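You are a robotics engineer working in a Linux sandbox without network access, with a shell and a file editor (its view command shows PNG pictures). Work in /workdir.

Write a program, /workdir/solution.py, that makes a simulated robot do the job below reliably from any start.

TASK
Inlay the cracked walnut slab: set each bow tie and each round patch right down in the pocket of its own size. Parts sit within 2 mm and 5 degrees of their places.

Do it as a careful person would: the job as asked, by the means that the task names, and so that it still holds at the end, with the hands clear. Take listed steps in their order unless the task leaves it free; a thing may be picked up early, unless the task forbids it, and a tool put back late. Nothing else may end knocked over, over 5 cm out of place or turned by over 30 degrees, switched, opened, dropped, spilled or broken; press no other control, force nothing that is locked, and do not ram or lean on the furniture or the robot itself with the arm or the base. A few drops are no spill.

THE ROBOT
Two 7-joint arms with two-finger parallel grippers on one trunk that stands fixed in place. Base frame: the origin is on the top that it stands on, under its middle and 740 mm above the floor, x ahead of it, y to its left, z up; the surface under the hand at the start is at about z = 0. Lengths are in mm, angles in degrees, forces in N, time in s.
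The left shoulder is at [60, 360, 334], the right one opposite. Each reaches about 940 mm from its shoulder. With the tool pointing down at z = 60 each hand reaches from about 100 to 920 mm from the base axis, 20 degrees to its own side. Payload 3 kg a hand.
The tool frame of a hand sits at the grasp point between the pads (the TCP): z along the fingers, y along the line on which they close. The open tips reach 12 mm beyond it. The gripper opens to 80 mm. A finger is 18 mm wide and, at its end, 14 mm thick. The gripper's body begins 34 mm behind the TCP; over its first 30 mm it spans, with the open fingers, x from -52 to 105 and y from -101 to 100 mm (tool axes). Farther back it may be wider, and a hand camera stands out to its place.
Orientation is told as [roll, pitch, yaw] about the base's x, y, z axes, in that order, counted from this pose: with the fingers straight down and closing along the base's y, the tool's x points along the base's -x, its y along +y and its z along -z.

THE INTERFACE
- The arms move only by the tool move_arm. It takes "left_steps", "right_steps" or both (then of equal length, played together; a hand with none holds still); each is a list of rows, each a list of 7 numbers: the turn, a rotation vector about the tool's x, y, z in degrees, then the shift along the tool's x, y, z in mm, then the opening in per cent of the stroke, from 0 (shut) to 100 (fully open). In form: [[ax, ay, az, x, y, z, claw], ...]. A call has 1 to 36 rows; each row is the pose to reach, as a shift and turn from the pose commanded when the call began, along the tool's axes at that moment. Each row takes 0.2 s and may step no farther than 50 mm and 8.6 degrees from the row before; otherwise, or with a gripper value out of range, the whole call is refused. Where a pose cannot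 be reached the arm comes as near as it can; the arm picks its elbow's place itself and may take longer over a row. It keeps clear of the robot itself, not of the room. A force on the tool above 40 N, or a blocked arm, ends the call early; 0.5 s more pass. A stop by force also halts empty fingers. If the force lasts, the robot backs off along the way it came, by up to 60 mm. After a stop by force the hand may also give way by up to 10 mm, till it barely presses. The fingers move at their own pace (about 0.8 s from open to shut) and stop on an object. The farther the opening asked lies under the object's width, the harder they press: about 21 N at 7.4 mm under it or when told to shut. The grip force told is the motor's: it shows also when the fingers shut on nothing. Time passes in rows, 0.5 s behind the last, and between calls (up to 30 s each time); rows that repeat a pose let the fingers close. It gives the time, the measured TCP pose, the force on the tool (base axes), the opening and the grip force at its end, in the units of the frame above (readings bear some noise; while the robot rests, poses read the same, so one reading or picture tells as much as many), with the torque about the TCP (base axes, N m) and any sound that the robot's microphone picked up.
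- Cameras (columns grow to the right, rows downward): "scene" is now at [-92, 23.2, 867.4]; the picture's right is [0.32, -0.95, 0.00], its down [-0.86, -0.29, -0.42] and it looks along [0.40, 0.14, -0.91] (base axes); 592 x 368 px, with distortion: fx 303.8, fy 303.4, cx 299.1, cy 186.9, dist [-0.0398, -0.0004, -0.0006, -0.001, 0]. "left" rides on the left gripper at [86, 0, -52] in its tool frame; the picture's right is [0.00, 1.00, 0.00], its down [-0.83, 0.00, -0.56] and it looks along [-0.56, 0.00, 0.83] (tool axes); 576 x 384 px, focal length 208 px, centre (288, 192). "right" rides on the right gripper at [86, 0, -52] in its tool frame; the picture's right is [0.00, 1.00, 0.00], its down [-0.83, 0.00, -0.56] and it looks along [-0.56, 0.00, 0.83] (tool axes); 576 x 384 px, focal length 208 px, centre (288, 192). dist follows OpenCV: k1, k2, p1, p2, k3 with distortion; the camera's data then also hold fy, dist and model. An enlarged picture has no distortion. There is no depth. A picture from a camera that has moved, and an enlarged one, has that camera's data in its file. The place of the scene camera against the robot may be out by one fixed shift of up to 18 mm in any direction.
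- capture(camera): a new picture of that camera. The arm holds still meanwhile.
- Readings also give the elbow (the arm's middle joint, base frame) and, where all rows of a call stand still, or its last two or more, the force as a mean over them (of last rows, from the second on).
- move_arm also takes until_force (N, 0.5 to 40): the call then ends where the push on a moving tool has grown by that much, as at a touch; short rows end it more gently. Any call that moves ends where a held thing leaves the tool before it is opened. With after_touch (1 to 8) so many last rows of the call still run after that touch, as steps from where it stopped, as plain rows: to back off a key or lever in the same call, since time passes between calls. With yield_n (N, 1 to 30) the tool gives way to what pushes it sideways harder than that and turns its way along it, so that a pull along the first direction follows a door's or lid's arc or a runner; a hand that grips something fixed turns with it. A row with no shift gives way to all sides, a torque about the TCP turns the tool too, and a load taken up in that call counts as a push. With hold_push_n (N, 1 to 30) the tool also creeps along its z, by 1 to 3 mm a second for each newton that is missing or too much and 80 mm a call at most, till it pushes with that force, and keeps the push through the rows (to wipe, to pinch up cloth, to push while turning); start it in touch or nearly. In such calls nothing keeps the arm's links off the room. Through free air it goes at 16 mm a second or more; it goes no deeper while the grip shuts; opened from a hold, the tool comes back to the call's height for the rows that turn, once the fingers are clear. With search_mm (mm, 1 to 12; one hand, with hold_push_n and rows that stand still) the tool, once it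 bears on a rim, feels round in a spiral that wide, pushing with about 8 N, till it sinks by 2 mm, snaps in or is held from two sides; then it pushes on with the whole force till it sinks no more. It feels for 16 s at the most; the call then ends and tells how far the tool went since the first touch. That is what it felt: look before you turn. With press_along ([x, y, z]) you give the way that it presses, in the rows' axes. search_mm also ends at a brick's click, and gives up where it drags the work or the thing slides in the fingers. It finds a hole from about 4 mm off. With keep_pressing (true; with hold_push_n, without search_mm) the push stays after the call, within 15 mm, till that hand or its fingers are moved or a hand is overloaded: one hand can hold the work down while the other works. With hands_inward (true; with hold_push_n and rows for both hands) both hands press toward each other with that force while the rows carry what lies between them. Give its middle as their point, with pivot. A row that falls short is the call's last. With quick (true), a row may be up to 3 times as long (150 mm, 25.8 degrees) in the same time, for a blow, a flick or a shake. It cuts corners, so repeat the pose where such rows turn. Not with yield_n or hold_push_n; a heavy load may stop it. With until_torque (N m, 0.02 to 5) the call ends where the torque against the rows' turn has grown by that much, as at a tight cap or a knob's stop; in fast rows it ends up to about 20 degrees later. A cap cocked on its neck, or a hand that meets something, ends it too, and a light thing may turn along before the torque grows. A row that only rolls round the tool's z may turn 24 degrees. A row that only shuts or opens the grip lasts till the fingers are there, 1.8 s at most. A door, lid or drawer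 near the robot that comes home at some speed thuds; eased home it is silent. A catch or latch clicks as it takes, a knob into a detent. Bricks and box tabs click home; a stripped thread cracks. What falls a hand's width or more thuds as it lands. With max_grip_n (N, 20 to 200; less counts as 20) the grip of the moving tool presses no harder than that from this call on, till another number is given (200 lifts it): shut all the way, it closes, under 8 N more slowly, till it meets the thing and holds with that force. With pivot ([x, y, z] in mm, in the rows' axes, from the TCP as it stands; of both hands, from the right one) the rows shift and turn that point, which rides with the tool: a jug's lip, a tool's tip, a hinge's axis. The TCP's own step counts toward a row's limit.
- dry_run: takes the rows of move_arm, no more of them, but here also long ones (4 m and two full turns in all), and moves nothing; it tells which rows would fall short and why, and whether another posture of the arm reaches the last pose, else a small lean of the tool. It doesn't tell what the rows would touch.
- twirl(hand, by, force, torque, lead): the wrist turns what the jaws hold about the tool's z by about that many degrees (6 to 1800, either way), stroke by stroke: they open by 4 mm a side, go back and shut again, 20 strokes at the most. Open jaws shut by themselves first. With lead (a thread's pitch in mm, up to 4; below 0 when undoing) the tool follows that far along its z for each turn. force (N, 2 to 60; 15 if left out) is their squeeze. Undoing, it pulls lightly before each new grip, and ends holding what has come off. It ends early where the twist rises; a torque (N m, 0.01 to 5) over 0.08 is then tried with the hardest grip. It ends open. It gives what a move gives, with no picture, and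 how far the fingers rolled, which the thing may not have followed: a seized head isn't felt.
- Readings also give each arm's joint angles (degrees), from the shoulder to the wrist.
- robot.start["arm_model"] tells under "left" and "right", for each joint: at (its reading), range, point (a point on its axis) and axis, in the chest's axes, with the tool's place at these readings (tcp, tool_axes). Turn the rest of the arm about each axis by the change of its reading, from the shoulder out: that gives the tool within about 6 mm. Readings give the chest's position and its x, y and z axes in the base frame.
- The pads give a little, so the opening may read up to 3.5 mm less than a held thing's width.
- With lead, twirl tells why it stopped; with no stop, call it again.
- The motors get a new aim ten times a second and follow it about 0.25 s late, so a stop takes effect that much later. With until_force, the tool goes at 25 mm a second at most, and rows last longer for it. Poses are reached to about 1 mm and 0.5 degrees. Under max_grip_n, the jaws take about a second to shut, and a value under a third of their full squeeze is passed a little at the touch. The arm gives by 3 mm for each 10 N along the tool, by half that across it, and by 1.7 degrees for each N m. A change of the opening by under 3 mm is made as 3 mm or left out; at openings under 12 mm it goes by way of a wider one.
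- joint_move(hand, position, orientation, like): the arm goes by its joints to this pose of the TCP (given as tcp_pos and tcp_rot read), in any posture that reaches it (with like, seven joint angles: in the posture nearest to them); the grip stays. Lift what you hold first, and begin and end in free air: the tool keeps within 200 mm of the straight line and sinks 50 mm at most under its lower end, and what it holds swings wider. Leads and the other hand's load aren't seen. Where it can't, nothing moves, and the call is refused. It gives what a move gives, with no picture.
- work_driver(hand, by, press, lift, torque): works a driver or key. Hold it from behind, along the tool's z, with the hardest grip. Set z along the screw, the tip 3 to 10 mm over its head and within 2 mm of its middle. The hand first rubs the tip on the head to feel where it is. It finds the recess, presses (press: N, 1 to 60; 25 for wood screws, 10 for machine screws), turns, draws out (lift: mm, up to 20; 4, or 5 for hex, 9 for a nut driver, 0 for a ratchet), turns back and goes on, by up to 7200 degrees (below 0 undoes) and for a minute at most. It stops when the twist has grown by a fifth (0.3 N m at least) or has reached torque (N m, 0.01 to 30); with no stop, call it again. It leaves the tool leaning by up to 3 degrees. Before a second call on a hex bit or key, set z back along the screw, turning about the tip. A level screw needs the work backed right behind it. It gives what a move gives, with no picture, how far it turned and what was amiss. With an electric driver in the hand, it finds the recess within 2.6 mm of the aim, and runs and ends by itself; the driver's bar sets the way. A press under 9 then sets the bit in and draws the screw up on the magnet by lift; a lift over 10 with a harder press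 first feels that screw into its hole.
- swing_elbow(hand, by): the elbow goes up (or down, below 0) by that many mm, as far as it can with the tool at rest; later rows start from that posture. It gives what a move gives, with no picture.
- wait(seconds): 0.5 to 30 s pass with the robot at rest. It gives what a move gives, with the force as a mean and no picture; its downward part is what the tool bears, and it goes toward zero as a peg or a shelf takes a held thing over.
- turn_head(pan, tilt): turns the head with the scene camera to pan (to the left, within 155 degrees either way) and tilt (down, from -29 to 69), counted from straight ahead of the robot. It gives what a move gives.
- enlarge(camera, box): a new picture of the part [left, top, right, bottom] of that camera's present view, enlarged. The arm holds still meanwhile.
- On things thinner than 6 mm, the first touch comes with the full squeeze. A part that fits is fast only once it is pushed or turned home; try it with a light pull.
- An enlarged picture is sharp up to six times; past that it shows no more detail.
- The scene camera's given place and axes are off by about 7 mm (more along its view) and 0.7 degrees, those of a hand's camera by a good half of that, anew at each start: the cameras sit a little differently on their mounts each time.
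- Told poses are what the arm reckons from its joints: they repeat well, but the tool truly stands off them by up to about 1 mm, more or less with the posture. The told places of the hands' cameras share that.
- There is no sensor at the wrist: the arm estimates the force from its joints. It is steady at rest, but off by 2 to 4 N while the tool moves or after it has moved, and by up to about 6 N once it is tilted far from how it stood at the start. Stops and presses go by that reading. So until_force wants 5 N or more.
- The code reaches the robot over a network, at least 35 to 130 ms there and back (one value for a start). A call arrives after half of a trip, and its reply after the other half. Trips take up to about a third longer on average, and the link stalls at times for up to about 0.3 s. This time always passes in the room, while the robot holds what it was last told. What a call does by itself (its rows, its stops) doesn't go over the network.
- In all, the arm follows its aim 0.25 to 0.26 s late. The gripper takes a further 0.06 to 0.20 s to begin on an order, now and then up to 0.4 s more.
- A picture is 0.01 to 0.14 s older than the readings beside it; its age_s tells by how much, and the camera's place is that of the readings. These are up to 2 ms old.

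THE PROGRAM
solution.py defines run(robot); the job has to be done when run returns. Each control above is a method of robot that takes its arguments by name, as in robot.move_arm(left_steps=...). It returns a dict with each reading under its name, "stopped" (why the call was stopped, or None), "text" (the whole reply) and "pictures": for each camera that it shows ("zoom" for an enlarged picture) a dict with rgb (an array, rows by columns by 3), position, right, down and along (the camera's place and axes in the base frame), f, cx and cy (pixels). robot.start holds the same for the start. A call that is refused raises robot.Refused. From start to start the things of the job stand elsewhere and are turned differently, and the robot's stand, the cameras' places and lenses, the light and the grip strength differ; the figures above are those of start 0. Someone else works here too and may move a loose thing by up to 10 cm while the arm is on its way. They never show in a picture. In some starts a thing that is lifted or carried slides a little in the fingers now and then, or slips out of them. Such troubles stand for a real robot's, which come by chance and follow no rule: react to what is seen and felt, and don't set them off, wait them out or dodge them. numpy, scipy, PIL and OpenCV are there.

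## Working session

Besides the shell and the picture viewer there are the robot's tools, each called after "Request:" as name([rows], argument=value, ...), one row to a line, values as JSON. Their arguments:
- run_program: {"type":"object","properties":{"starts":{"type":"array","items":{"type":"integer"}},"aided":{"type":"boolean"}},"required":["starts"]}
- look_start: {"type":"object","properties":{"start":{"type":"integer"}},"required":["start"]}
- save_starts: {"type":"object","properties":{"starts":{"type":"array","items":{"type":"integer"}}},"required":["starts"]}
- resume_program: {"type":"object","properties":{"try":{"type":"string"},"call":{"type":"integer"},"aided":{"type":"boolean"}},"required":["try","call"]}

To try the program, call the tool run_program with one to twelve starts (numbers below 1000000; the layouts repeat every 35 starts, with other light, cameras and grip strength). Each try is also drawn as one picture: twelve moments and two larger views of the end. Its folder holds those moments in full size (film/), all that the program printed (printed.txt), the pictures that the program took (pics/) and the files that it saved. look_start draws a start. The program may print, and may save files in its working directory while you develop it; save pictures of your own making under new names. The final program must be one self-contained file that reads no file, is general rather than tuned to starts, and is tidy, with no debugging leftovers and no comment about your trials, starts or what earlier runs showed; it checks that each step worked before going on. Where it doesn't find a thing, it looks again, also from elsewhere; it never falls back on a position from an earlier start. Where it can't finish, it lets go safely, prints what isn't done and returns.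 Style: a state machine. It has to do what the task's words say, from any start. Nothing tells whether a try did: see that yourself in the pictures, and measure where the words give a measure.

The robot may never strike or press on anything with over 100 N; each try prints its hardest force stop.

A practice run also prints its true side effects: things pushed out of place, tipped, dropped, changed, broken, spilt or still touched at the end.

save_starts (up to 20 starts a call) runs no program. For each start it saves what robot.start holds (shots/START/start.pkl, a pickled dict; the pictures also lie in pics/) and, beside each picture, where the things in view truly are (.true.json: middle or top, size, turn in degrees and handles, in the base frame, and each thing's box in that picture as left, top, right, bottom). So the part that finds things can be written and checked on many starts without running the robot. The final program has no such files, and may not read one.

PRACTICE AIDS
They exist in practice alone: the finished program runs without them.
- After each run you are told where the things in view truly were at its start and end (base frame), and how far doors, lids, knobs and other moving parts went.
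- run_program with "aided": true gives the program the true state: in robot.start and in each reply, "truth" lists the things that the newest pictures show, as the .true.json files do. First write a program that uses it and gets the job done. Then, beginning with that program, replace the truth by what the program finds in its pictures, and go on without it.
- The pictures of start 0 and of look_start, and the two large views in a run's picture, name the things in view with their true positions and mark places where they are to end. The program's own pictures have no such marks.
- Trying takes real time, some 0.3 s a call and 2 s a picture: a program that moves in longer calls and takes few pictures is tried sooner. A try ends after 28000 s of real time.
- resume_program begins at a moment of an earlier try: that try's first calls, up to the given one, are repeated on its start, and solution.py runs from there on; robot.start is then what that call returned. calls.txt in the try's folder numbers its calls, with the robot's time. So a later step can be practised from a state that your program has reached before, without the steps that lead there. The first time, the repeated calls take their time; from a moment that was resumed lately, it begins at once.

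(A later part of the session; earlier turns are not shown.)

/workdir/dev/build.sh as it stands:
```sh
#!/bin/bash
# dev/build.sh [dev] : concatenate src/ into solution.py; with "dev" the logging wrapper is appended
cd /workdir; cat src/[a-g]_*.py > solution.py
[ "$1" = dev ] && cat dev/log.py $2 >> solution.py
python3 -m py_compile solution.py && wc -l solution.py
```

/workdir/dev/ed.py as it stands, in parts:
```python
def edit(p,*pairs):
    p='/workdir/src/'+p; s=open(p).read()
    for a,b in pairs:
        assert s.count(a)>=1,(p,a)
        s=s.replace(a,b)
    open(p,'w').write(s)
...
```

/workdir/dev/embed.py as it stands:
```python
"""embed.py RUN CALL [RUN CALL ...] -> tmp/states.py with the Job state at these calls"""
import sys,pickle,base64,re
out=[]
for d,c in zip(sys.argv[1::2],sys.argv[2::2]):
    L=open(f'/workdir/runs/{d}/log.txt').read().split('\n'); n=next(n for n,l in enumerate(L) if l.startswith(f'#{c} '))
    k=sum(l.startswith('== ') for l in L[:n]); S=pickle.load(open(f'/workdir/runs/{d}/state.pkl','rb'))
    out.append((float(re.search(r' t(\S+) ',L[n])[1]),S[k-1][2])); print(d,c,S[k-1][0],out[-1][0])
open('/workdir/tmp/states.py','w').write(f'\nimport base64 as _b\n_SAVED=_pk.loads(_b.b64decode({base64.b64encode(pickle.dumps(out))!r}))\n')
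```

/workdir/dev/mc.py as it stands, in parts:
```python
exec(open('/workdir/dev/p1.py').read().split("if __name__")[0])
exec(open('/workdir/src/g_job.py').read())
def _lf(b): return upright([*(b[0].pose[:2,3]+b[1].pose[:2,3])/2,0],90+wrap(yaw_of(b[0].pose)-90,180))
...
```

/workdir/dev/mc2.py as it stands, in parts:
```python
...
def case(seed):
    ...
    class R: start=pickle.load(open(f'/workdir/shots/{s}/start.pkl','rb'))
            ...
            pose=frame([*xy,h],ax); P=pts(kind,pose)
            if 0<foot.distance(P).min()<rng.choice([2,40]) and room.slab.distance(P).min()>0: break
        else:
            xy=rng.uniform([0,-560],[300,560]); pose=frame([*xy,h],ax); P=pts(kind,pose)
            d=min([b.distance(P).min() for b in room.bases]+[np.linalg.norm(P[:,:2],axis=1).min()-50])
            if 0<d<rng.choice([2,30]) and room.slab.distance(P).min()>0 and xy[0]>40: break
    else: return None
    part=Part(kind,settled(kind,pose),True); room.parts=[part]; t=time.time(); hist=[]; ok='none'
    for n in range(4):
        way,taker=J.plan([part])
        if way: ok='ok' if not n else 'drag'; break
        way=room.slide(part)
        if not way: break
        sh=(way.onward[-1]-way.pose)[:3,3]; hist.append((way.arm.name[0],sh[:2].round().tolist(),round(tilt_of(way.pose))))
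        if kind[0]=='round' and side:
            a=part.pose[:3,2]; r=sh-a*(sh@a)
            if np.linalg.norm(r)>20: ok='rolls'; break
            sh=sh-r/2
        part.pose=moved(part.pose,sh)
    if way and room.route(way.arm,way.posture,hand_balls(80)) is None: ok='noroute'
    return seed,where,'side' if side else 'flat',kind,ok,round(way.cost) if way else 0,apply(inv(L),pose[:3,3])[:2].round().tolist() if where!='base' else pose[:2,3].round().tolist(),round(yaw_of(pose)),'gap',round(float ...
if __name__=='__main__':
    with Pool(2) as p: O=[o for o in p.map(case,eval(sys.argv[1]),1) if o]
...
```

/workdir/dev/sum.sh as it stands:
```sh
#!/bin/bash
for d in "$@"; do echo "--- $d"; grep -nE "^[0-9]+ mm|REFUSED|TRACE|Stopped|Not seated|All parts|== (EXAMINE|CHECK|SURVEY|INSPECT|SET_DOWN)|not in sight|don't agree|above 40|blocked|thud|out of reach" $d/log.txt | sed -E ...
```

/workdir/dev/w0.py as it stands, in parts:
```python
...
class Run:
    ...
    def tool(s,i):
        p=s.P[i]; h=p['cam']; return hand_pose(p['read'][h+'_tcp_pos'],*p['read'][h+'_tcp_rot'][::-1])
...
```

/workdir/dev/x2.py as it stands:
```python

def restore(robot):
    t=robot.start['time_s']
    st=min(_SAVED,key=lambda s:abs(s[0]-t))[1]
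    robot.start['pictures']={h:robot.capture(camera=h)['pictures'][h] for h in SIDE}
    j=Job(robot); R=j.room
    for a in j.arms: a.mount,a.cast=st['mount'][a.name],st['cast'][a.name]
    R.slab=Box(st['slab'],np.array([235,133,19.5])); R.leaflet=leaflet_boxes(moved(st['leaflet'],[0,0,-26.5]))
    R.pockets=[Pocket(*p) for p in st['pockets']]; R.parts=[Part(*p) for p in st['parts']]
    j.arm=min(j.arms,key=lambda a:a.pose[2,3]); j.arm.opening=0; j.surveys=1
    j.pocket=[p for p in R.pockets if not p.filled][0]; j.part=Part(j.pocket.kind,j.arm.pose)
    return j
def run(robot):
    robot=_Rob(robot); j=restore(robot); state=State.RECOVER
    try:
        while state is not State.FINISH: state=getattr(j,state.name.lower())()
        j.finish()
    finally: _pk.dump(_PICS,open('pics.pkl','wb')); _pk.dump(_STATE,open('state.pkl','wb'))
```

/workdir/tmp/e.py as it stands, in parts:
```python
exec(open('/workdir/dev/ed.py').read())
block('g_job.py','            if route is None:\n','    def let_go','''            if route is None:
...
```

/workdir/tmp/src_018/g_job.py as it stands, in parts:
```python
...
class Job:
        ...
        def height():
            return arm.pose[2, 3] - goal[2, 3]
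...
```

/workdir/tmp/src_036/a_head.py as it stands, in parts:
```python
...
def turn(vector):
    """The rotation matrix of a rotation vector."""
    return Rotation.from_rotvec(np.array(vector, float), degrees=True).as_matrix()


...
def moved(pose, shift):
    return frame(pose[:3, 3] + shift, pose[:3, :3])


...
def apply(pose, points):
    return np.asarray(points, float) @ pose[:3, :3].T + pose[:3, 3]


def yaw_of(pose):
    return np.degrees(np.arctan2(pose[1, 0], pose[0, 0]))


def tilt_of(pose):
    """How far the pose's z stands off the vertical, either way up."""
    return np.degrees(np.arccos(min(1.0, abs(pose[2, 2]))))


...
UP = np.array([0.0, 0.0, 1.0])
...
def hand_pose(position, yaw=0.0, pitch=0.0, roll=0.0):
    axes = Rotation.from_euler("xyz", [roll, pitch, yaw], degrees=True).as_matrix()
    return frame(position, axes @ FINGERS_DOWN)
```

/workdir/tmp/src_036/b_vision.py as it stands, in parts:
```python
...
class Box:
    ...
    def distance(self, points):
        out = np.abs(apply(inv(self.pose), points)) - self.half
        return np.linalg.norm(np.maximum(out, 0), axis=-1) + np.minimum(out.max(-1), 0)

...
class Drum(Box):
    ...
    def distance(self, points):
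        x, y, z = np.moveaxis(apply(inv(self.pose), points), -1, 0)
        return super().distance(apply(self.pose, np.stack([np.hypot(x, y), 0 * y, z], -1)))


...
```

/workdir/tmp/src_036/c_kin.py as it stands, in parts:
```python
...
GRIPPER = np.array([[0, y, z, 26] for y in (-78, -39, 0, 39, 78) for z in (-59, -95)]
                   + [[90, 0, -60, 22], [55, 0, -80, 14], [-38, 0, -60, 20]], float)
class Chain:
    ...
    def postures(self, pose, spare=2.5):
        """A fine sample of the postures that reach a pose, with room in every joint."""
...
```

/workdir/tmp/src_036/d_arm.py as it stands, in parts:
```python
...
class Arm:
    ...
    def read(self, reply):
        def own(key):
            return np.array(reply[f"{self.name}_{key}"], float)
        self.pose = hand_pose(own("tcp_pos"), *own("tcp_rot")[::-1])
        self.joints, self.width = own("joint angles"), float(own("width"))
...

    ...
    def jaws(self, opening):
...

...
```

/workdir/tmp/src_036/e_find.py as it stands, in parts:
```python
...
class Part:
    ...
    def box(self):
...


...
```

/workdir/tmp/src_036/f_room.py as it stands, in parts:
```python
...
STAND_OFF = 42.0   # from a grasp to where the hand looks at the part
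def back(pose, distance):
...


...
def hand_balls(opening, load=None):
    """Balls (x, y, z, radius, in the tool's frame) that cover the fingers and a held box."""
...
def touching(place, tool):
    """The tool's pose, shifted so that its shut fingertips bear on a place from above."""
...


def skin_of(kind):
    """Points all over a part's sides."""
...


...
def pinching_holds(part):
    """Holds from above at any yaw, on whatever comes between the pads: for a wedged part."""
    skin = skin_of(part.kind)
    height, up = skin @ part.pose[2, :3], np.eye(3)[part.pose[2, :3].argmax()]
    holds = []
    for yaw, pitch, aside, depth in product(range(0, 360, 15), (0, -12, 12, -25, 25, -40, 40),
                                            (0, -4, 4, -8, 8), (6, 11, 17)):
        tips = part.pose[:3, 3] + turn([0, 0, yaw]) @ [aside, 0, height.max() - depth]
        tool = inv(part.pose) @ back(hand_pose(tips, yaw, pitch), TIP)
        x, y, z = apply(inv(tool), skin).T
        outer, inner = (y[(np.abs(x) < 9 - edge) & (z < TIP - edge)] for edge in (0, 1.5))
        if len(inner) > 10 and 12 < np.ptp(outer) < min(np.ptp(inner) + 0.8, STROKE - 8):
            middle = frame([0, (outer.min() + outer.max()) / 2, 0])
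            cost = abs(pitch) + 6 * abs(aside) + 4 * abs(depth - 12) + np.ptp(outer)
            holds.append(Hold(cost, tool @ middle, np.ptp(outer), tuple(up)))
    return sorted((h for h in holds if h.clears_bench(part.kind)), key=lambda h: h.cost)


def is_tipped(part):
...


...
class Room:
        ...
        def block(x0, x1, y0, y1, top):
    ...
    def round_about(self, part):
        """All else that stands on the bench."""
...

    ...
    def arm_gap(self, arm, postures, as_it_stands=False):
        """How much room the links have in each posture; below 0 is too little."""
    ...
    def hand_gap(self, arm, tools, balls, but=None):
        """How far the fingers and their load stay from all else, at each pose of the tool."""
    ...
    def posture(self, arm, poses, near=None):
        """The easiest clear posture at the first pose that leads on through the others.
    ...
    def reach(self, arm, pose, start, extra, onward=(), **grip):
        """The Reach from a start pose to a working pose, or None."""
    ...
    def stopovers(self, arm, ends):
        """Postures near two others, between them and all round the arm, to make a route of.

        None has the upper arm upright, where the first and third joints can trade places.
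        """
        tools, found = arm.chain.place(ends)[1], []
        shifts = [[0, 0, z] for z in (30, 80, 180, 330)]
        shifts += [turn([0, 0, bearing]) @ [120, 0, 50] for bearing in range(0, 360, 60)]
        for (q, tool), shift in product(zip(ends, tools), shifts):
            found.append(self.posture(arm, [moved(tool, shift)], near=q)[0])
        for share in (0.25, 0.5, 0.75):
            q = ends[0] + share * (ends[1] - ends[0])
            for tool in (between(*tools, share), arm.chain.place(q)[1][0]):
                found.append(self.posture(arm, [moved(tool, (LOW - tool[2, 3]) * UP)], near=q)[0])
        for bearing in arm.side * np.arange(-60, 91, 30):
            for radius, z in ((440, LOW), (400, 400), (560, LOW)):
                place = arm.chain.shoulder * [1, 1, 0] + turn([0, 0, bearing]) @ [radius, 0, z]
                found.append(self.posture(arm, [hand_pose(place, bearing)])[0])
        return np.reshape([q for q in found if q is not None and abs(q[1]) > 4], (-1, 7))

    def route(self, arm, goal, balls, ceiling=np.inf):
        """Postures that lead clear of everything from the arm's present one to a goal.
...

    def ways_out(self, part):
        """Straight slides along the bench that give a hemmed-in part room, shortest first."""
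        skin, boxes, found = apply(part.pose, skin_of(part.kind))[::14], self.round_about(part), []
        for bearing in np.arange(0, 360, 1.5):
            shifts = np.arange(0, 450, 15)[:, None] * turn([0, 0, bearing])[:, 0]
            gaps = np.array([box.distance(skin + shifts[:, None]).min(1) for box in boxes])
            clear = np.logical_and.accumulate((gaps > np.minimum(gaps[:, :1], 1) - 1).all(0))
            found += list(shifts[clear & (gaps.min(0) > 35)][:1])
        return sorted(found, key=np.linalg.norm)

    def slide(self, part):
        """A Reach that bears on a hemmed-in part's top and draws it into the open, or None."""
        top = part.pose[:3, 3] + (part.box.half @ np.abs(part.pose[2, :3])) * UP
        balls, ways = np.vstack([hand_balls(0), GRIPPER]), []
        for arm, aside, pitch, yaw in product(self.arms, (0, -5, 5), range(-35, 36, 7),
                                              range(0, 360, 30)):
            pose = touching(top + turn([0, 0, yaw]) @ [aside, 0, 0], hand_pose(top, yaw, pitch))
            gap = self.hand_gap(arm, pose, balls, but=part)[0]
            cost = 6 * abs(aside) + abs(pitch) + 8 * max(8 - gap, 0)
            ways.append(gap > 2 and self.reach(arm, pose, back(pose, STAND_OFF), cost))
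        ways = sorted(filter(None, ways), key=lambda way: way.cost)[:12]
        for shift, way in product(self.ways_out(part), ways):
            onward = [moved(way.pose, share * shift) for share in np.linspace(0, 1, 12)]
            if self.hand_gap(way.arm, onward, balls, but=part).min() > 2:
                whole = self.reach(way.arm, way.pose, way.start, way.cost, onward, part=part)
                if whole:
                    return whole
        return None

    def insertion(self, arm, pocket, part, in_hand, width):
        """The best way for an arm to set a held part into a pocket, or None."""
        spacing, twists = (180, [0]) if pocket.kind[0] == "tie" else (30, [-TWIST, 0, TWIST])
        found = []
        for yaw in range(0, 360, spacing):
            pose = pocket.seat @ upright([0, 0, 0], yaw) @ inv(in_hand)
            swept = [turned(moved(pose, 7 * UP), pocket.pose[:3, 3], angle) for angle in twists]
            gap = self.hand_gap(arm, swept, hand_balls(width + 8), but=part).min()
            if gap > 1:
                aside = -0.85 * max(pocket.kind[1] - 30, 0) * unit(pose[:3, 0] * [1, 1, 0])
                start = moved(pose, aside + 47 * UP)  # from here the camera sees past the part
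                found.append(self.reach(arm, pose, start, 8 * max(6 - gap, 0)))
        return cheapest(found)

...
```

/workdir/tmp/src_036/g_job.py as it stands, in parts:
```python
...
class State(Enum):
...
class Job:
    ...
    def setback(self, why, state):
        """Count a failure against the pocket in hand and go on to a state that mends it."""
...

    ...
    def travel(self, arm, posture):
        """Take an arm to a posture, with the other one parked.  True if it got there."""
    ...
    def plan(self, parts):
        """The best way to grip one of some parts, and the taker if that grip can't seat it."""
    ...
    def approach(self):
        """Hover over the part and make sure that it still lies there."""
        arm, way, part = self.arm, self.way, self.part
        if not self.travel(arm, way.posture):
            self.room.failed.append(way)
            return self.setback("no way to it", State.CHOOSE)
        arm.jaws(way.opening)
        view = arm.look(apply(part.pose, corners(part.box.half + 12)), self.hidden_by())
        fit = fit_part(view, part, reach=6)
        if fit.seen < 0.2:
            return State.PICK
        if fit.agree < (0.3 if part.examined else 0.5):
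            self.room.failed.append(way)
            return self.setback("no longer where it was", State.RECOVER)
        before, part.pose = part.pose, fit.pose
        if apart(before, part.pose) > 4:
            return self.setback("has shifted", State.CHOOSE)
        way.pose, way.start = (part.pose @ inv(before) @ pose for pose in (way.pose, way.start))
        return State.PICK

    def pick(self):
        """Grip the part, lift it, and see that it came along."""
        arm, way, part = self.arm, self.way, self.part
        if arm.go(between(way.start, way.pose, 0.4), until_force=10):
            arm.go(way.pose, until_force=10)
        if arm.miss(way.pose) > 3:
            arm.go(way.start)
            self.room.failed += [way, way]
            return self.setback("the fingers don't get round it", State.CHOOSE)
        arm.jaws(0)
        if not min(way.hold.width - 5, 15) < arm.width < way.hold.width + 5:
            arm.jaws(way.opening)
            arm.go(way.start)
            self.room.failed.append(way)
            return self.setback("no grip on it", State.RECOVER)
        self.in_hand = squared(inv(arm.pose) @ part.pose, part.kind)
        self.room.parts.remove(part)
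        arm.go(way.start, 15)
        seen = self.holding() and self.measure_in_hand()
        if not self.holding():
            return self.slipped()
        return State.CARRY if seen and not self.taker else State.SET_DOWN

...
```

```bash
cd /workdir && cat > tmp/e1.py <<'EOF'
exec(open('/workdir/dev/ed.py').read())
block('src/f_room.py','    def ways_out(self, part):','    def insertion(self','''    def ways_out(self, part):
        """Straight slides along the bench that give a hemmed-in part more room, best first."""
        skin, boxes, found = apply(part.pose, skin_of(part.kind))[::14], self.round_about(part), []
        rolls = part.kind[0] == "round" and is_tipped(part)
        for bearing in np.arange(0, 360, 1.5):
            shifts = np.arange(0, 450, 12)[:, None] * turn([0, 0, bearing])[:, 0]
            gaps = np.array([box.distance(skin + shifts[:, None]).min(1) for box in boxes])
            clear = np.logical_and.accumulate((gaps > np.minimum(gaps[:, :1], 1) - 1).all(0))
            if rolls:  # it must not roll out from under the fingertips
                clear &= np.linalg.norm(np.cross(shifts, part.pose[:3, 2]), axis=1) < 14
            overhead = np.min([b.distance(part.pose[:3, 3] + 160 * UP + shifts) for b in boxes], 0)
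            cramped = 3 * np.maximum(35 - gaps.min(0), 0) + np.maximum(90 - overhead, 0)
            cost = np.where(clear, 15 * cramped + np.linalg.norm(shifts, axis=1), np.inf)
            if cost.argmin():
                found.append((cost.min(), shifts[cost.argmin()]))
        return [shift for _, shift in sorted(found, key=lambda f: f[0])]

    def slide(self, part):
        """A Reach that bears on a hemmed-in part's top and draws it into the open, or None."""
        top = part.pose[:3, 3] + (part.box.half @ np.abs(part.pose[2, :3])) * UP
        balls, touches = np.vstack([hand_balls(0), GRIPPER]), []
        for aside, pitch, yaw in product((0, -5, 5), range(-63, 36, 7), range(0, 360, 15)):
            pose = touching(top + turn([0, 0, yaw]) @ [aside, 0, 0], hand_pose(top, yaw, pitch))
            gap = self.hand_gap(self.arms[0], pose, balls, but=part)[0]
            if gap > 2:
                touches.append((6 * abs(aside) + abs(pitch) + 8 * max(8 - gap, 0), pose))
        ways = (self.reach(arm, pose, back(pose, STAND_OFF), cost)
                for (cost, pose), arm in product(sorted(touches, key=lambda t: t[0]), self.arms))
        ways = sorted(islice(filter(None, ways), 30), key=lambda way: way.cost)[:12]
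        for shift, way in product(self.ways_out(part), ways):
            onward = [moved(way.pose, share * shift) for share in np.linspace(0, 1, 12)]
            if self.hand_gap(way.arm, onward, balls, but=part).min() > 2:
                whole = self.reach(way.arm, way.pose, way.start, way.cost, onward, part=part)
                if whole:
                    return whole
        return None

''')
edit('src/f_room.py',('''    for yaw, pitch, aside, depth in product(range(0, 360, 15), (0, -12, 12, -25, 25, -40, 40),
                                            (0, -4, 4, -8, 8), (6, 11, 17)):
        tips = part.pose[:3, 3] + turn([0, 0, yaw]) @ [aside, 0, height.max() - depth]
''','''    for yaw, pitch, aside, depth in product(range(0, 360, 15), (0, -12, 12, -22, 22, -40, -58),
                                            (0, -4, 4, -8, 8), (6, 11, 15, 20)):
        rise = height.max() - depth + 9 * np.sin(np.radians(abs(pitch)))
        tips = part.pose[:3, 3] + turn([0, 0, yaw]) @ [aside, 0, rise]
'''))
EOF
cat dev/ed.py; cp -r src tmp/src_pre37; python3 tmp/e1.py; time V=1 W=end python3 dev/mc2.py "range(60)"
```

```text
def edit(p,*pairs):
    p='/workdir/src/'+p; s=open(p).read()
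    for a,b in pairs:
        assert s.count(a)>=1,(p,a)
        s=s.replace(a,b)
    open(p,'w').write(s)
def block(p,start,end,new):
    p='/workdir/src/'+p; s=open(p).read(); i=s.index(start); j=s.index(end,i) if end else len(s)
    open(p,'w').write(s[:i]+new+s[j:])
('end', 'flat', 'round') {'ok': 6, 'drag': 1, 'none': 3}
('end', 'flat', 'tie') {'ok': 19, 'none': 3}
('end', 'side', 'round') {'ok': 16, 'none': 4, 'noroute': 1}
('end', 'side', 'tie') {'ok': 5, 'none': 2}
3 end side ('tie', 72) none 0 [-237.0, -20.0] -150 gap 71 [] 2.6
4 end side ('round', 20) none 0 [231.0, -40.0] -13 gap 54 [] 4.6
7 end flat ('round', 35) none 0 [228.0, 3.0] 96 gap 60 [] 3.9
8 end flat ('tie', 60) none 0 [-229.0, -42.0] -4 gap 54 [] 3.3
11 end flat ('tie', 72) none 0 [-231.0, 19.0] 14 gap 70 [] 2.9
13 end flat ('round', 20) none 0 [-221.0, 5.0] -109 gap 65 [] 4.3
17 end side ('round', 20) noroute 302 [-262.0, 42.0] 115 gap 54 [] 2.0
20 end flat ('tie', 60) none 0 [-247.0, -11.0] 119 gap 65 [] 3.3
23 end side ('round', 30) none 0 [-232.0, 52.0] 46 gap 38 [] 3.7
28 end flat ('round', 20) drag 37 [218.0, 122.0] 69 gap 49 [('l', [31.0, 51.0], 21)] 9.6
37 end side ('round', 30) none 0 [-233.0, -47.0] -102 gap 33 [] 3.8
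41 end flat ('round', 20) none 0 [-223.0, 52.0] 25 gap 49 [] 4.8
44 end side ('tie', 72) none 150 [-248.0, 16.0] -56 gap 49 [('r', [0.0, 0.0], 21), ('r', [0.0, 0.0], 21), ('r', [0.0, 0.0], 21), ('r', [0.0, 0.0], 21)] 15.2
52 end side ('round', 35) none 0 [238.0, -9.0] -19 gap 60 [] 3.5
max time 15.2Traceback (most recent call last):
  File "/workdir/tmp/e1.py", line 2, in <module>
    block('src/f_room.py','    def ways_out(self, part):','    def insertion(self','''    def ways_out(self, part):
    ~~~~~^^^^^^^^^^^^^^^^^^^^^^^^^^^^^^^^^^^^^^^^^^^^^^^^^^^^^^^^^^^^^^^^^^^^^^^^^^^^^^^^^^^^^^^^^^^^^^^^^^^^^^^^^^
            """Straight slides along the bench that give a hemmed-in part more room, best first."""
            ^^^^^^^^^^^^^^^^^^^^^^^^^^^^^^^^^^^^^^^^^^^^^^^^^^^^^^^^^^^^^^^^^^^^^^^^^^^^^^^^^^^^^^^
    ...<34 lines>...
    
    
    ''')
    ^^^^
  File "<string>", line 8, in block
FileNotFoundError: [Errno 2] No such file or directory: '/workdir/src/src/f_room.py'

real	1m23.442s
user	2m40.019s
sys	0m3.935s
```

```bash
cd /workdir && sed -i "s#'src/f_room.py'#'f_room.py'#" tmp/e1.py && python3 tmp/e1.py && time V=1 W=end python3 dev/mc2.py "range(60)"
```

```text
('end', 'flat', 'round') {'ok': 6, 'drag': 1, 'none': 3}
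('end', 'flat', 'tie') {'ok': 18, 'drag': 1, 'none': 3}
('end', 'side', 'round') {'ok': 13, 'drag': 2, 'none': 3, 'noroute': 3}
('end', 'side', 'tie') {'ok': 5, 'drag': 1, 'none': 1}
0 end side ('round', 30) noroute 180 [229.0, 4.0] -49 gap 78 [] 3.1
3 end side ('tie', 72) none 0 [-237.0, -20.0] -150 gap 71 [] 3.4
4 end side ('round', 20) none 0 [231.0, -40.0] -13 gap 54 [] 5.3
7 end flat ('round', 35) none 0 [228.0, 3.0] 96 gap 60 [] 4.7
8 end flat ('tie', 60) none 0 [-229.0, -42.0] -4 gap 54 [] 4.2
11 end flat ('tie', 72) drag 116 [-231.0, 19.0] 14 gap 70 [('r', [4.0, -84.0], 35)] 6.0
13 end flat ('round', 20) none 0 [-221.0, 5.0] -109 gap 65 [] 5.4
17 end side ('round', 20) noroute 302 [-262.0, 42.0] 115 gap 54 [] 2.0
20 end flat ('tie', 60) none 0 [-247.0, -11.0] 119 gap 65 [] 4.7
23 end side ('round', 30) drag 296 [-232.0, 52.0] 46 gap 38 [('r', [68.0, -84.0], 42)] 8.4
28 end flat ('round', 20) drag 1 [218.0, 122.0] 69 gap 49 [('r', [15.0, 70.0], 14)] 11.7
37 end side ('round', 30) none 0 [-233.0, -47.0] -102 gap 33 [] 4.9
41 end flat ('round', 20) none 0 [-223.0, 52.0] 25 gap 49 [] 6.3
44 end side ('tie', 72) drag 192 [-248.0, 16.0] -56 gap 49 [('r', [19.0, -57.0], 35)] 6.7
45 end side ('round', 35) drag 113 [-228.0, 69.0] 20 gap 34 [('r', [17.0, -82.0], 42)] 6.6
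46 end side ('round', 20) noroute 93 [-240.0, -3.0] 57 gap 57 [] 4.0
52 end side ('round', 35) none 0 [238.0, -9.0] -19 gap 60 [] 4.8
58 end flat ('tie', 60) none 0 [255.0, 12.0] -170 gap 57 [] 5.0
max time 11.7
real	1m37.357s
user	3m6.991s
sys	0m4.171s
```

```bash
cd /workdir && cat src/c_kin.py && cat > tmp/d1.py <<'EOF'
s=open('/workdir/dev/mc2.py').read().split("if __name__")[0].replace("    for n in range(4):","    return J,room,part,L\n    for n in range(4):")
exec(s)
for seed in eval(sys.argv[1]):
    J,room,part,L=case(seed); print(seed,part.kind,part.pose[:3,3].round(),'leaflet',L[:3,3].round(),round(yaw_of(L)))
    top = part.pose[:3, 3] + (part.box.half @ np.abs(part.pose[2, :3])) * UP
    balls=np.vstack([hand_balls(0), GRIPPER]); n=0; R=[]
    for pitch,yaw in product(range(-63,36,7),range(0,360,15)):
        pose=touching(top,hand_pose(top,yaw,pitch)); gap=room.hand_gap(room.arms[0],pose,balls,but=part)[0]
        if gap>2:
            o=[]
            for a in room.arms:
                q=a.chain.postures(pose); o.append((len(q),round(room.arm_gap(a,q).max()) if len(q) else None, bool(room.reach(a,pose,back(pose,42),0))))
            R.append((pitch,yaw,round(gap),o))
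    for r in R[:14]: print('  ',r)
    print('  ways out',len(room.ways_out(part)))
EOF
W=end python3 tmp/d1.py "[7,8,13,4]"
```

```text
# ------------------------------------------------------------------ arm geometry

def spins(axis, angles):
    """Rotation matrices about one axis by many angles (radians)."""
    k = np.cross(np.eye(3), axis)
    a = np.asarray(angles)[..., None, None]
    return np.eye(3) + np.sin(a) * k + (1 - np.cos(a)) * (k @ k)


def angle_about(axis, u, v):
    """The turn about an axis that brings u toward v (radians)."""
    return np.arctan2(np.cross(u, v) @ axis, (u * v).sum(-1) - (u @ axis) * (v @ axis))


def two_turns(first, second, u, v, branch):
    """Angles a, b about two square axes with spin(first, a) spin(second, b) u = v."""
    along_first, along_second = v @ first, u @ second
    rest = (u * u).sum(-1) - along_first ** 2 - along_second ** 2
    across = branch * np.sqrt(np.where(rest >= 0, rest, np.nan))
    middle = (along_first[..., None] * first + along_second[..., None] * second
              + across[..., None] * np.cross(first, second))
    return angle_about(first, middle, v), angle_about(second, u, middle)


def rotate(matrices, v):
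    return (matrices @ v[..., None])[..., 0]


POST = np.array([[0, 0, 15, 50], [0, 0, 60, 42], [35, 0, 95, 32], [-25, 0, 95, 32],
                 [-80, 0, 100, 35]] + [[17 - 0.226 * z, 0, z, 32] for z in range(130, 900, 40)])
GRIPPER = np.array([[0, y, z, 26] for y in (-78, -39, 0, 39, 78) for z in (-59, -95)]
                   + [[90, 0, -60, 22], [55, 0, -80, 14], [-38, 0, -60, 20]], float)


class Chain:
    """One arm's kinematics, and balls that cover its links."""

    def __init__(self, model, chest, side):
        self.at = np.array(model["at"])
        self.low, self.high = np.array(model["range"]).T
        self.point = np.array(model["point"]) + chest
        self.axis = unit(np.array(model["axis"]))
        self.tool = tool = frame(model["tcp"] + chest, np.transpose(model["tool_axes"]))
        self.shoulder = shoulder = self.point[0]
        elbow, wrist, flange = self.point[[3, 4, 6]]
        foot, axis, z = shoulder * [1, 1, 0], self.axis, tool[:3, 2]
        upper = unit(self.point[2] - shoulder)
        fore = axis[4] * np.sign(axis[4] @ (wrist - elbow))
        inner = -side * axis[5]
        self.base = Drum(frame(foot), np.array([102, 102, 145]))
        balls = [(0, foot + [0, 0, h], 73) for h in range(160, 300, 40)]
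        balls += [(1, shoulder + s * axis[1], 76) for s in (-78, -39, 0, 39, 78)]
        balls += [(2, shoulder + s * upper, 60) for s in (80, 150, 220)]
        balls += [(3, elbow + s * axis[3], 60) for s in (-55, 0, 55)]
        balls += [(4, wrist - s * fore, 57) for s in (340, 280, 220)]
        balls += [(5, wrist - s * fore + t * inner, r)
                  for s, t, r in ((150, 50, 42), (80, 80, 36), (0, 70, 52))]
        balls += [(6, wrist, 46)] + [(6, flange - s * z, 46) for s in (150, 107, 65)]
        balls += [(7, flange - 30 * z, 46)]
        balls += [(7, apply(tool, b[:3]), b[3]) for b in GRIPPER]
        self.link, self.centre, self.radius = (np.array(c) for c in zip(*balls))

    def carried(self, q):
        """How far each link has come from the model's posture, as rotations and shifts."""
        change = np.radians(np.atleast_2d(q) - self.at)
        rot, shift = [np.tile(np.eye(3), (len(change), 1, 1))], [np.zeros((len(change), 3))]
        for j in range(7):
            own = spins(self.axis[j], change[:, j])
            shift.append(shift[-1] + rotate(rot[-1], self.point[j] - own @ self.point[j]))
            rot.append(rot[-1] @ own)
        return np.stack(rot, 1), np.stack(shift, 1)

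    def place(self, q):
        """The balls' centres and the tool's pose in each posture."""
        rot, shift = self.carried(q)
        centres = rotate(rot[:, self.link], self.centre) + shift[:, self.link]
        tools = np.tile(np.eye(4), (len(rot), 1, 1))
        tools[:, :3, :3], tools[:, :3, 3] = rot[:, 7], shift[:, 7]
        return centres, tools @ self.tool

    def postures(self, pose, spare=2.5):
        """A fine sample of the postures that reach a pose, with room in every joint."""
        a, shoulder, elbow, wrist = self.axis, self.shoulder, self.point[3], self.point[4]
        last = np.radians(np.arange(self.low[6], self.high[6], 2.0) - self.at[6])
        last = np.tile(last, 4)
        wrist_way = np.repeat([1, 1, -1, -1], len(last) // 4)
        shoulder_way = np.repeat([1, -1, 1, -1], len(last) // 4)
        goal = pose @ inv(self.tool)
        undo = spins(a[6], -last)
        whole = goal[:3, :3] @ undo
        reach = apply(goal, undo @ (wrist - self.point[6]) + self.point[6]) - shoulder
        u, v = wrist - elbow, shoulder - elbow
        with np.errstate(invalid="ignore"):
            cosine = (u @ u + v @ v - (reach ** 2).sum(1)) / (2 * np.sqrt((u @ u) * (v @ v)))
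            inside = angle_about(a[3], u, v)
            bend = inside - np.sign(inside) * np.arccos(cosine)
        bent = spins(a[3], bend)
        back = bent.transpose(0, 2, 1) @ v - u
        q5, q6 = two_turns(a[4], a[5], -rotate(whole.transpose(0, 2, 1), reach), back, wrist_way)
        first = whole @ (bent @ spins(a[4], q5) @ spins(a[5], q6)).transpose(0, 2, 1)
        q1, q2 = two_turns(a[0], a[1], np.tile(a[2], (len(last), 1)), first @ a[2], shoulder_way)
        rest = (spins(a[0], q1) @ spins(a[1], q2)).transpose(0, 2, 1) @ first
        q3 = angle_about(a[2], np.tile(a[1], (len(last), 1)), rest @ a[1])
        q = self.at + np.degrees(np.stack([q1, q2, q3, bend, q5, q6, last], 1))
        middle = (self.low + self.high) / 2
        q = middle + wrap(q[np.isfinite(q).all(1)] - middle)
        return q[((q > self.low + spare) & (q < self.high - spare)).all(1)]

    def effort(self, q):
        """How far postures are from the easy one, with the elbow up and no joint near its end."""
        spare = np.minimum(q - self.low, self.high - q)
        return (np.abs(q[:, 2]) + 0.4 * np.abs(q[:, 4]) + np.maximum(np.abs(q[:, 4]) - 70, 0)
                + 4 * np.maximum(15 - spare, 0).sum(1) + 3 * np.maximum(55 - q[:, 3], 0))

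    def own_gap(self, centres, others):
        """The least gap between the arm and itself, the head's post or other balls."""
        def gap(mine, where, radii):
            far = np.linalg.norm(centres[:, mine, None] - where[:, None], axis=-1)
            return (far - self.radius[mine, None] - radii).min((1, 2))
        trunk, upper = self.link <= 1, self.link == 2
        return np.minimum.reduce([
            gap(self.link >= 5, centres[:, trunk], self.radius[trunk]),
            gap(self.link >= 6, centres[:, upper], self.radius[upper]),
            gap(self.link >= 2, others[None, :, :3], others[:, 3])])


7 ('round', 35) [662. 319.  10.] leaflet [649.  91.   0.] 86
  ways out 101
8 ('tie', 60) [ 697. -318.   10.] leaflet [643. -92.   0.] 93
  ways out 157
13 ('round', 20) [672. -68.  10.] leaflet [654. 153.   0.] 96
  ways out 135
4 ('round', 20) [671. 140.  10.] leaflet [643. -92.   0.] 93
  ways out 100
```

```bash
cd /workdir && cat > tmp/e2.py <<'EOF'
exec(open('/workdir/dev/ed.py').read())
edit('f_room.py',('''        for (q, tool), shift in product(zip(ends, tools), shifts):
            found.append(self.posture(arm, [moved(tool, shift)], near=q)[0])
''','''        for q, tool in zip(ends, tools):
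            for shift in shifts + [-80 * tool[:3, 2]]:
                found.append(self.posture(arm, [moved(tool, shift)], near=q)[0])
'''))
edit('g_job.py',('''        if not self.travel(arm, way.posture):
            self.room.failed.append(way)
            return self.setback("no way to it", State.CHOOSE)
        arm.jaws(way.opening)
''','''        arm.jaws(way.opening)
        if not self.travel(arm, way.posture):
            self.room.failed.append(way)
            return self.setback("no way to it", State.CHOOSE)
'''),('''        if not self.travel(arm, way.posture):
            return self.setback("no way to it", State.CHOOSE)
        arm.jaws(0)
''','''        arm.jaws(0)
        if not self.travel(arm, way.posture):
            return self.setback("no way to it", State.CHOOSE)
'''))
EOF
python3 tmp/e2.py; sed -i 's/room.route(way.arm,way.posture,hand_balls(80))/room.route(way.arm,way.posture,hand_balls(way.opening if way.hold else 0))/' dev/mc.py dev/mc2.py; time V=1 W=end python3 dev/mc2.py "[0,17,46]"; time W=front python3 dev/mc2.py "range(100,160)";  time W=base python3 dev/mc2.py "range(200,260)"
```

```text
('end', 'side', 'round') {'ok': 1, 'noroute': 2}
0 end side ('round', 30) noroute 180 [229.0, 4.0] -49 gap 78 [] 3.4
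46 end side ('round', 20) noroute 93 [-240.0, -3.0] 57 gap 57 [] 4.2
max time 4.2
('front', 'flat', 'round') {'ok': 6, 'drag': 2}
('front', 'flat', 'tie') {'ok': 8, 'drag': 2, 'none': 2}
('front', 'side', 'round') {'ok': 18, 'drag': 6, 'none': 5}
('front', 'side', 'tie') {'ok': 5, 'drag': 6}
101 front side ('round', 20) none 0 [205.0, 108.0] 90 gap 89 [] 6.1
106 front side ('round', 20) none 138 [-73.0, 130.0] 62 gap 47 [('r', [7.0, -10.0], 7), ('l', [-1.0, -12.0], 7), ('l', [-2.0, -12.0], 7), ('r', [-2.0, -12.0], 7)] 28.4
110 front side ('round', 20) none 143 [-113.0, 126.0] -85 gap 48 [('r', [3.0, 12.0], 7), ('l', [2.0, 12.0], 7), ('r', [-1.0, 12.0], 7), ('r', [-0.0, 12.0], 7)] 29.3
114 front side ('round', 25) none 0 [-215.0, 109.0] 118 gap 33 [] 5.3
140 front side ('round', 30) none 96 [-0.0, 123.0] -80 gap 40 [('r', [6.0, -11.0], 14), ('r', [1.0, -12.0], 14), ('r', [1.0, -12.0], 14), ('r', [1.0, -12.0], 14)] 20.3
143 front flat ('tie', 48) none 0 [104.0, 113.0] -77 gap 34 [] 5.0
157 front flat ('tie', 60) none 0 [82.0, 109.0] -91 gap 38 [] 3.9
max time 29.3
('base', 'flat', 'round') {'ok': 10, 'none': 2}
('base', 'flat', 'tie') {'ok': 16, 'none': 5}
('base', 'side', 'round') {'ok': 14, 'drag': 4, 'none': 4}
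('base', 'side', 'tie') {'ok': 2, 'none': 3}
200 base side ('round', 30) none 0 [112.0, -492.0] -170 gap 38 [] 4.6
210 base side ('round', 30) none 0 [91.0, 491.0] -135 gap 37 [] 4.4
211 base flat ('tie', 48) none 0 [169.0, -442.0] -25 gap 33 [] 4.4
212 base side ('round', 35) none 0 [116.0, -470.0] -85 gap 22 [] 4.6
214 base flat ('tie', 72) none 0 [149.0, -467.0] 15 gap 22 [] 3.6
221 base side ('tie', 48) none 0 [66.0, -17.0] 104 gap 53 [] 4.8
224 base side ('tie', 48) none 0 [83.0, 14.0] -28 gap 71 [] 5.1
236 base side ('round', 20) none 0 [99.0, 489.0] -66 gap 51 [] 5.1
239 base side ('tie', 72) none 0 [98.0, 499.0] 42 gap 78 [] 3.3
241 base flat ('tie', 60) none 0 [162.0, 447.0] -107 gap 75 [] 3.9
244 base flat ('tie', 72) none 0 [152.0, 471.0] 124 gap 34 [] 3.6
247 base flat ('round', 25) none 0 [154.0, 292.0] 124 gap 89 [] 5.6
249 base flat ('round', 20) none 0 [120.0, -485.0] -23 gap 63 [] 5.8
253 base flat ('tie', 60) none 0 [198.0, 438.0] 173 gap 48 [] 4.0
max time 10.2
real	0m6.985s
user	0m10.003s
sys	0m0.511s

real	2m48.890s
user	5m27.118s
sys	0m6.530s

real	1m44.948s
user	3m21.115s
sys	0m4.779s
```

```bash
cd /workdir && cat > tmp/d2.py <<'EOF'
s=open('/workdir/dev/mc2.py').read().split("if __name__")[0].replace("    for n in range(4):","    return J,room,part,L\n    for n in range(4):")
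exec(s)
np.set_printoptions(suppress=True,precision=0,linewidth=200)
for seed in eval(sys.argv[1]):
    J,room,part,L=case(seed); print(seed,part.kind,part.pose[:3,3].round(),'leaflet',L[:3,3].round(),round(yaw_of(L)))
    for n in range(8):
        way,taker=J.plan([part])
        if not way: print('  none'); break
        r=room.route(way.arm,way.posture,hand_balls(way.opening))
        print('  ',way.arm.name,way.posture,round(tilt_of(way.pose)),round(yaw_of(way.pose)),round(way.cost),r is not None, 'arm gap',room.arm_gap(way.arm,way.posture[None]))
        if r is not None: break
        room.failed.append(way)
EOF
W=end python3 tmp/d2.py "[0,46]"
```

```text
0 ('round', 30) [601.  42.  15.] leaflet [ 617. -186.    0.] 93
   right [ 44.  50.  -1.  83. -21.  60. -49.] 22 -75 180 False arm gap [8.]
   left [ 32.  32.  -2. 119.  54.  20.  85.] 22 -75 193 True arm gap [8.]
46 ('round', 20) [611. -42.  10.] leaflet [646. 196.   0.] 81
   left [ 44.  55.  -3.  73. -15.  68. -41.] 22 90 93 False arm gap [5.]
   right [ 29.  34.   0. 116.  49.  20. -91.] 22 -105 93 True arm gap [24.]
```

```bash
cd /workdir && grep -n "^45[0-2]\|^ *45[0-2]" runs/036_start96/calls.txt; python3 dev/embed.py 036_start96 451 && dev/build.sh dev "tmp/states.py dev/x2.py"; sed -n 448,456p runs/036_start96/calls.txt
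```

```text
450:450 678.8 s wait
451:451 681.0 s joint_move
452:452 682.8 s joint_move
036_start96 451 recover 681.0
2219 solution.py
448 676.0 s joint_move
449 677.6 s joint_move
450 678.8 s wait
451 681.0 s joint_move
452 682.8 s joint_move
453 684.6 s move_arm
454 684.7 s enlarge
455 687.0 s joint_move
456 688.6 s joint_move
```

Request:
resume_program(try="036_start96", call=450)

```text
start 96: the program ran to its end; ended at 1029 s after 220 calls; force stops 0; side effects: none; picture: runs/037_start96/film.png
truly, at the start (base frame, mm): maple bow tie middle [327.0, -256.0, 11.0], turned -109.0 degrees; maple bow tie middle [204.0, 388.0, 11.0], turned -96.0 degrees; maple bow tie middle [380.0, 391.0, 11.0], turned -74.0 degrees; maple bow tie middle [519.0, -257.0, 11.0], turned -74.0 degrees; maple bow tie middle [210.0, -243.0, 11.0], turned -107.0 degrees; maple bow tie middle [469.0, 402.0, 11.0], turned -87.0 degrees; maple bow tie middle [280.0, 382.0, 11.0], turned -79.0 degrees; maple bow tie middle [445.0, -278.0, 11.0], turned -61.0 degrees; round red patch middle [284.0, 477.0, 11.0], turned -83.0 degrees; round red patch middle [249.0, -334.0, 11.0], turned -38.0 degrees; round red patch middle [332.0, -363.0, 11.0], turned 37.0 degrees; round red patch middle [518.0, 370.0, 11.0], turned 30.0 degrees; round red patch middle [263.0, 527.0, 11.0], turned -129.0 degrees; leaflet middle [652.0, 33.0, 133.0], turned -85.0 degrees; cracked walnut slab middle [360.0, 60.0, 21.0], turned -90.0 degrees
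truly, at the end (base frame, mm): maple bow tie middle [354.0, 257.0, 40.0], turned 4.0 degrees; maple bow tie middle [366.0, 198.0, 40.0], turned 172.0 degrees; maple bow tie middle [369.0, 142.0, 40.0], turned -173.0 degrees; maple bow tie middle [374.0, 88.0, 40.0], turned 175.0 degrees; maple bow tie middle [388.0, -18.0, 40.0], turned 168.0 degrees; maple bow tie middle [387.0, 34.0, 40.0], turned -170.0 degrees; maple bow tie middle [384.0, -68.0, 40.0], turned 8.0 degrees; maple bow tie middle [386.0, -116.0, 40.0], turned 165.0 degrees; round red patch middle [282.0, 190.0, 40.0], turned -113.0 degrees; round red patch middle [434.0, -75.0, 40.0], turned -38.0 degrees; round red patch middle [292.0, 10.0, 40.0], turned -22.0 degrees; round red patch middle [290.0, -130.0, 40.0], turned -90.0 degrees; round red patch middle [443.0, 165.0, 40.0], turned -34.0 degrees
```

```bash
cd /workdir && dev/sum.sh runs/037_*; grep -nE "^==|way |parts [0-9]|strays|fit |inhand|mm round" runs/037_start96/log.txt | cut -c1-170 | head -90
```

```text
--- runs/037_start96
11:EXAMINE|33:20 mm round patch: out of reach|35:INSPECT|39:SURVEY|59:EXAMINE|97:20 mm round patch: was hemmed in|107:EXAMINE|149:20 mm round patch: was hemmed in|159:EXAMINE|206:SET_DOWN|236:SET_DOWN|256:20 mm round patch: has shifted|297:INSPECT|307:All parts are seated.|
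3:== RECOVER ('round', 20)
8:  strays [('round', [625.0, 253.0, 10.0], 547)] leaflet [655.0, 31.8, 26.5, 94.5]
9:  parts 0 []
10:== CHOOSE ('round', 20)
11:== EXAMINE ('round', 20)
30:  strays [] leaflet [655.0, 31.8, 26.5, 94.5]
31:  parts 1 [(20, [625.9, 252.3, 10.0, -122.1, 90])]
32:== CHOOSE ('round', 20)
33:20 mm round patch: out of reach
34:== CHOOSE ('round', 20)
35:== INSPECT ('round', 20)
39:== SURVEY ('round', 20)
55:  strays [('round', [624.0, 253.0, 10.0], 601), ('tie', [246.0, -18.0, 50.0], 586), ('tie', [478.0, 49.0, 50.0], 92), ('tie', [246.0, -109.0, 50.0], 92), ('tie', [468.
56:  parts 0 []
58:== CHOOSE ('round', 20)
59:== EXAMINE ('round', 20)
78:  strays [] leaflet [655.0, 31.8, 26.5, 94.5]
79:  parts 1 [(20, [625.6, 252.2, 10.0, 52.8, 90])]
80:== CHOOSE ('round', 20)
82:== DRAW_OUT ('round', 20)
97:20 mm round patch: was hemmed in
98:== RECOVER ('round', 20)
104:  strays [('round', [626.0, 252.0, 10.0], 517)] leaflet [655.0, 31.8, 26.5, 94.5]
105:  parts 0 []
106:== CHOOSE ('round', 20)
107:== EXAMINE ('round', 20)
129:  strays [] leaflet [655.0, 31.8, 26.5, 94.5]
130:  parts 1 [(20, [625.8, 252.4, 10.0, 160.1, 90])]
131:== CHOOSE ('round', 20)
133:== DRAW_OUT ('round', 20)
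149:20 mm round patch: was hemmed in
150:== RECOVER ('round', 20)
156:  strays [('round', [619.0, 256.0, 10.0], 536)] leaflet [655.0, 31.8, 26.5, 94.5]
157:  parts 0 []
158:== CHOOSE ('round', 20)
159:== EXAMINE ('round', 20)
181:  strays [] leaflet [655.0, 31.8, 26.5, 94.5]
182:  parts 1 [(20, [618.8, 256.6, 10.0, -147.3, 90])]
183:== CHOOSE ('round', 20)
184:  way left [618.8, 265.1, 19.5, 90.0] tilt 22 cost 160 w 28.7 44.7 taker left
185:== APPROACH ('round', 20)
197:  fit fit_part [619.1 255.9  10.5] -128.8 seen 1.0 agree 1.0
198:== PICK ('round', 20)
204:  fit measure_in_hand [619.1 270.2  49.4] 56.1 seen 0.67 agree 1.0
205:  inhand [-5.5  0.5 12.5] [-0.701 -0.666  0.254]
206:== SET_DOWN ('round', 20)
210:  fit measure_in_hand [561.  419.   65.4] 168.8 seen 0.67 agree 1.0
218:== CHOOSE ('round', 20)
219:  way left [564.5, 418.2, 20.0, 0.0] tilt 22 cost 98 w 20.0 36.0 taker left
220:== APPROACH ('round', 20)
224:  fit fit_part [559.4 418.3  10.2] 0.2 seen 1.0 agree 1.0
225:== PICK ('round', 20)
231:  fit measure_in_hand [576.2 417.7  49.1] 0.7 seen 0.56 agree 0.8
232:  fit measure_in_hand [576.3 417.7  49.1] 0.8 seen 0.57 agree 0.8
233:  fit measure_in_hand [574.2 417.7  48.4] 0.7 seen 0.52 agree 0.79
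234:  fit measure_in_hand [577.5 417.7  49.5] 179.8 seen 0.58 agree 0.81
235:  inhand [ 0.   1.5 10.8] [-0.927 -0.     0.376]
236:== SET_DOWN ('round', 20)
242:  fit measure_in_hand [520.6 376.4  70.1] 44.9 seen 0.62 agree 0.96
249:== CHOOSE ('round', 20)
250:  way left [520.0, 378.2, 23.5, -135.0] tilt 0 cost 1 w 20 36 taker None
251:== APPROACH ('round', 20)
255:  fit fit_part [525.9 384.8  11. ] 45.0 seen 1.0 agree 1.0
256:20 mm round patch: has shifted
257:== CHOOSE ('round', 20)
258:  way left [525.9, 384.8, 24.0, -135.0] tilt 0 cost 3 w 20 36 taker None
259:== APPROACH ('round', 20)
263:  fit fit_part [525.9 384.6  11. ] 45.0 seen 1.0 agree 1.0
264:== PICK ('round', 20)
270:  fit measure_in_hand [527.  384.6  52.3] 44.5 seen 0.47 agree 1.0
271:  inhand [-0.9 -0.4 13.3] [ 0.008 -0.002 -1.   ]
272:== CARRY ('round', 20)
277:== AIM ('round', 20)
279:  fit measure_in_hand [443.4 163.2  85.8] -0.0 seen 0.49 agree 1.0
281:  fit fit_pocket [444.1 164.   39.3] 0.0 seen 1.0 agree 0.87
282:  inhand [-1.5 -0.1 14.5] [-0.013 -0.002 -1.   ]
284:== INSERT ('round', 20)
292:== PRESS ('round', 20)
296:== CHOOSE ('round', 20)
297:== INSPECT ('round', 20)
302:== FINISH ('round', 20)
```

```bash
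cd /workdir && sed -n '88,97p;140,149p' runs/037_start96/log.txt | cut -c1-260
```

```text
#66 t779.2 joint r  [489.5, -619.1, 429.5] [0.3, 0.1, -29.8] F [1.7, -1.7, 0.2] w 79.6 q [-30, -11, -1, 116, 0, 74, -1] 
#67 t780.7 joint l  [579.0, 552.2, 250.7] [-4.5, 1.1, -8.9] F [0.8, -0.7, 0.8] w 0.0 q [-36, 8, 15, 120, 2, 55, -31] 
#68 t782.4 joint l  [610.3, 427.6, 110.0] [-10.9, -12.0, -43.9] F [1.4, -0.3, 0.5] w 0.0 q [-44, 27, 34, 125, 3, 35, -60] 
#69 t783.8 joint l  [618.4, 279.3, 69.9] [0.0, -34.8, -75.0] F [1.7, -0.1, 0.8] w 0.0 q [-52, 46, 52, 129, 1, 16, -87] 
#70 t785.9 move_ l {'until_force': 10} [624.3, 257.1, 41.6] [-0.1, -34.9, -74.8] F [0.6, 0.4, 1.9] w 0.0 q [-46, 50, 48, 127, 0, 12, -86] 
#71 t788.5 move_ l {'until_force': 6} [624.8, 256.5, 35.1] [-0.1, -34.9, -74.8] F [1.8, 0.8, 2.9] w 0.0 q [-46, 51, 48, 126, 0, 12, -86] ['stopped in row 10 (left hand): the force on the tool changed by as much as was asked; the commanded pose now l']
#72 t789.7 move_ l {'hold_push_n': 6, 'press_along': [0.5721458734455162, 0.0014314343333072244, 0.8201506267113479]} [625.0, 256.4, 35.0] [0.0, -35.4, -75.0] F [0.3, 0.6, 6.5] w 0.0 q [-46, 51, 48, 126, 0, 12, -87] 
#73 t792.7 move_ l {'until_force': 10} [649.3, 311.3, 33.5] [-0.1, -35.4, -74.8] F [0.5, -1.1, 0.4] w 0.0 q [-50, 53, 47, 121, -2, 18, -90] 
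#74 t793.7 move_ l  [642.7, 335.1, 68.0] [0.1, -35.4, -75.2] F [2.6, 0.6, 1.0] w 0.0 q [-56, 49, 51, 123, -1, 22, -91] 
20 mm round patch: was hemmed in
#107 t853.0 joint r  [489.7, -620.2, 430.2] [0.0, 0.1, -30.3] F [-2.0, -0.7, 0.7] w 79.6 q [-28, -11, -3, 116, 0, 75, -1] 
#108 t854.6 joint l  [578.9, 551.5, 252.1] [-4.1, 0.9, -9.1] F [0.5, 1.5, 0.3] w 0.0 q [-35, 8, 15, 121, 1, 54, -31] 
#109 t856.1 joint l  [610.3, 428.0, 110.8] [-10.8, -11.8, -44.1] F [1.7, 0.5, 0.6] w 0.0 q [-44, 26, 33, 125, 3, 35, -60] 
#110 t857.5 joint l  [618.3, 280.2, 69.8] [-0.2, -35.0, -74.9] F [2.4, 0.2, 0.4] w 0.0 q [-52, 46, 52, 129, 1, 16, -88] 
#111 t859.6 move_ l {'until_force': 10} [625.0, 256.3, 41.9] [-0.1, -34.9, -75.0] F [1.3, 0.8, 1.7] w 0.0 q [-46, 50, 48, 127, 0, 12, -86] 
#112 t862.2 move_ l {'until_force': 6} [625.2, 257.2, 35.0] [0.4, -35.0, -75.3] F [1.2, 0.3, 1.8] w 0.0 q [-46, 51, 48, 126, 0, 11, -87] ['stopped in row 10 (left hand): the force on the tool changed by as much as was asked; the commanded pose now l']
#113 t863.3 move_ l {'hold_push_n': 6, 'press_along': [0.573576436351046, -0.00571871364478882, 0.819132082131498]} [625.6, 257.1, 35.0] [0.6, -35.0, -75.4] F [0.7, -0.2, 6.4] w 0.0 q [-46, 51, 48, 126, 0, 11, -87] 
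#114 t866.3 move_ l {'until_force': 10} [649.2, 312.1, 33.8] [0.5, -35.0, -75.3] F [0.7, -1.8, 0.5] w 0.0 q [-50, 53, 47, 121, -2, 18, -90] 
#115 t867.3 move_ l  [642.8, 335.1, 67.9] [0.5, -34.9, -75.2] F [2.7, -0.7, 0.1] w 0.0 q [-55, 48, 51, 123, -1, 22, -91] 
20 mm round patch: was hemmed in
```

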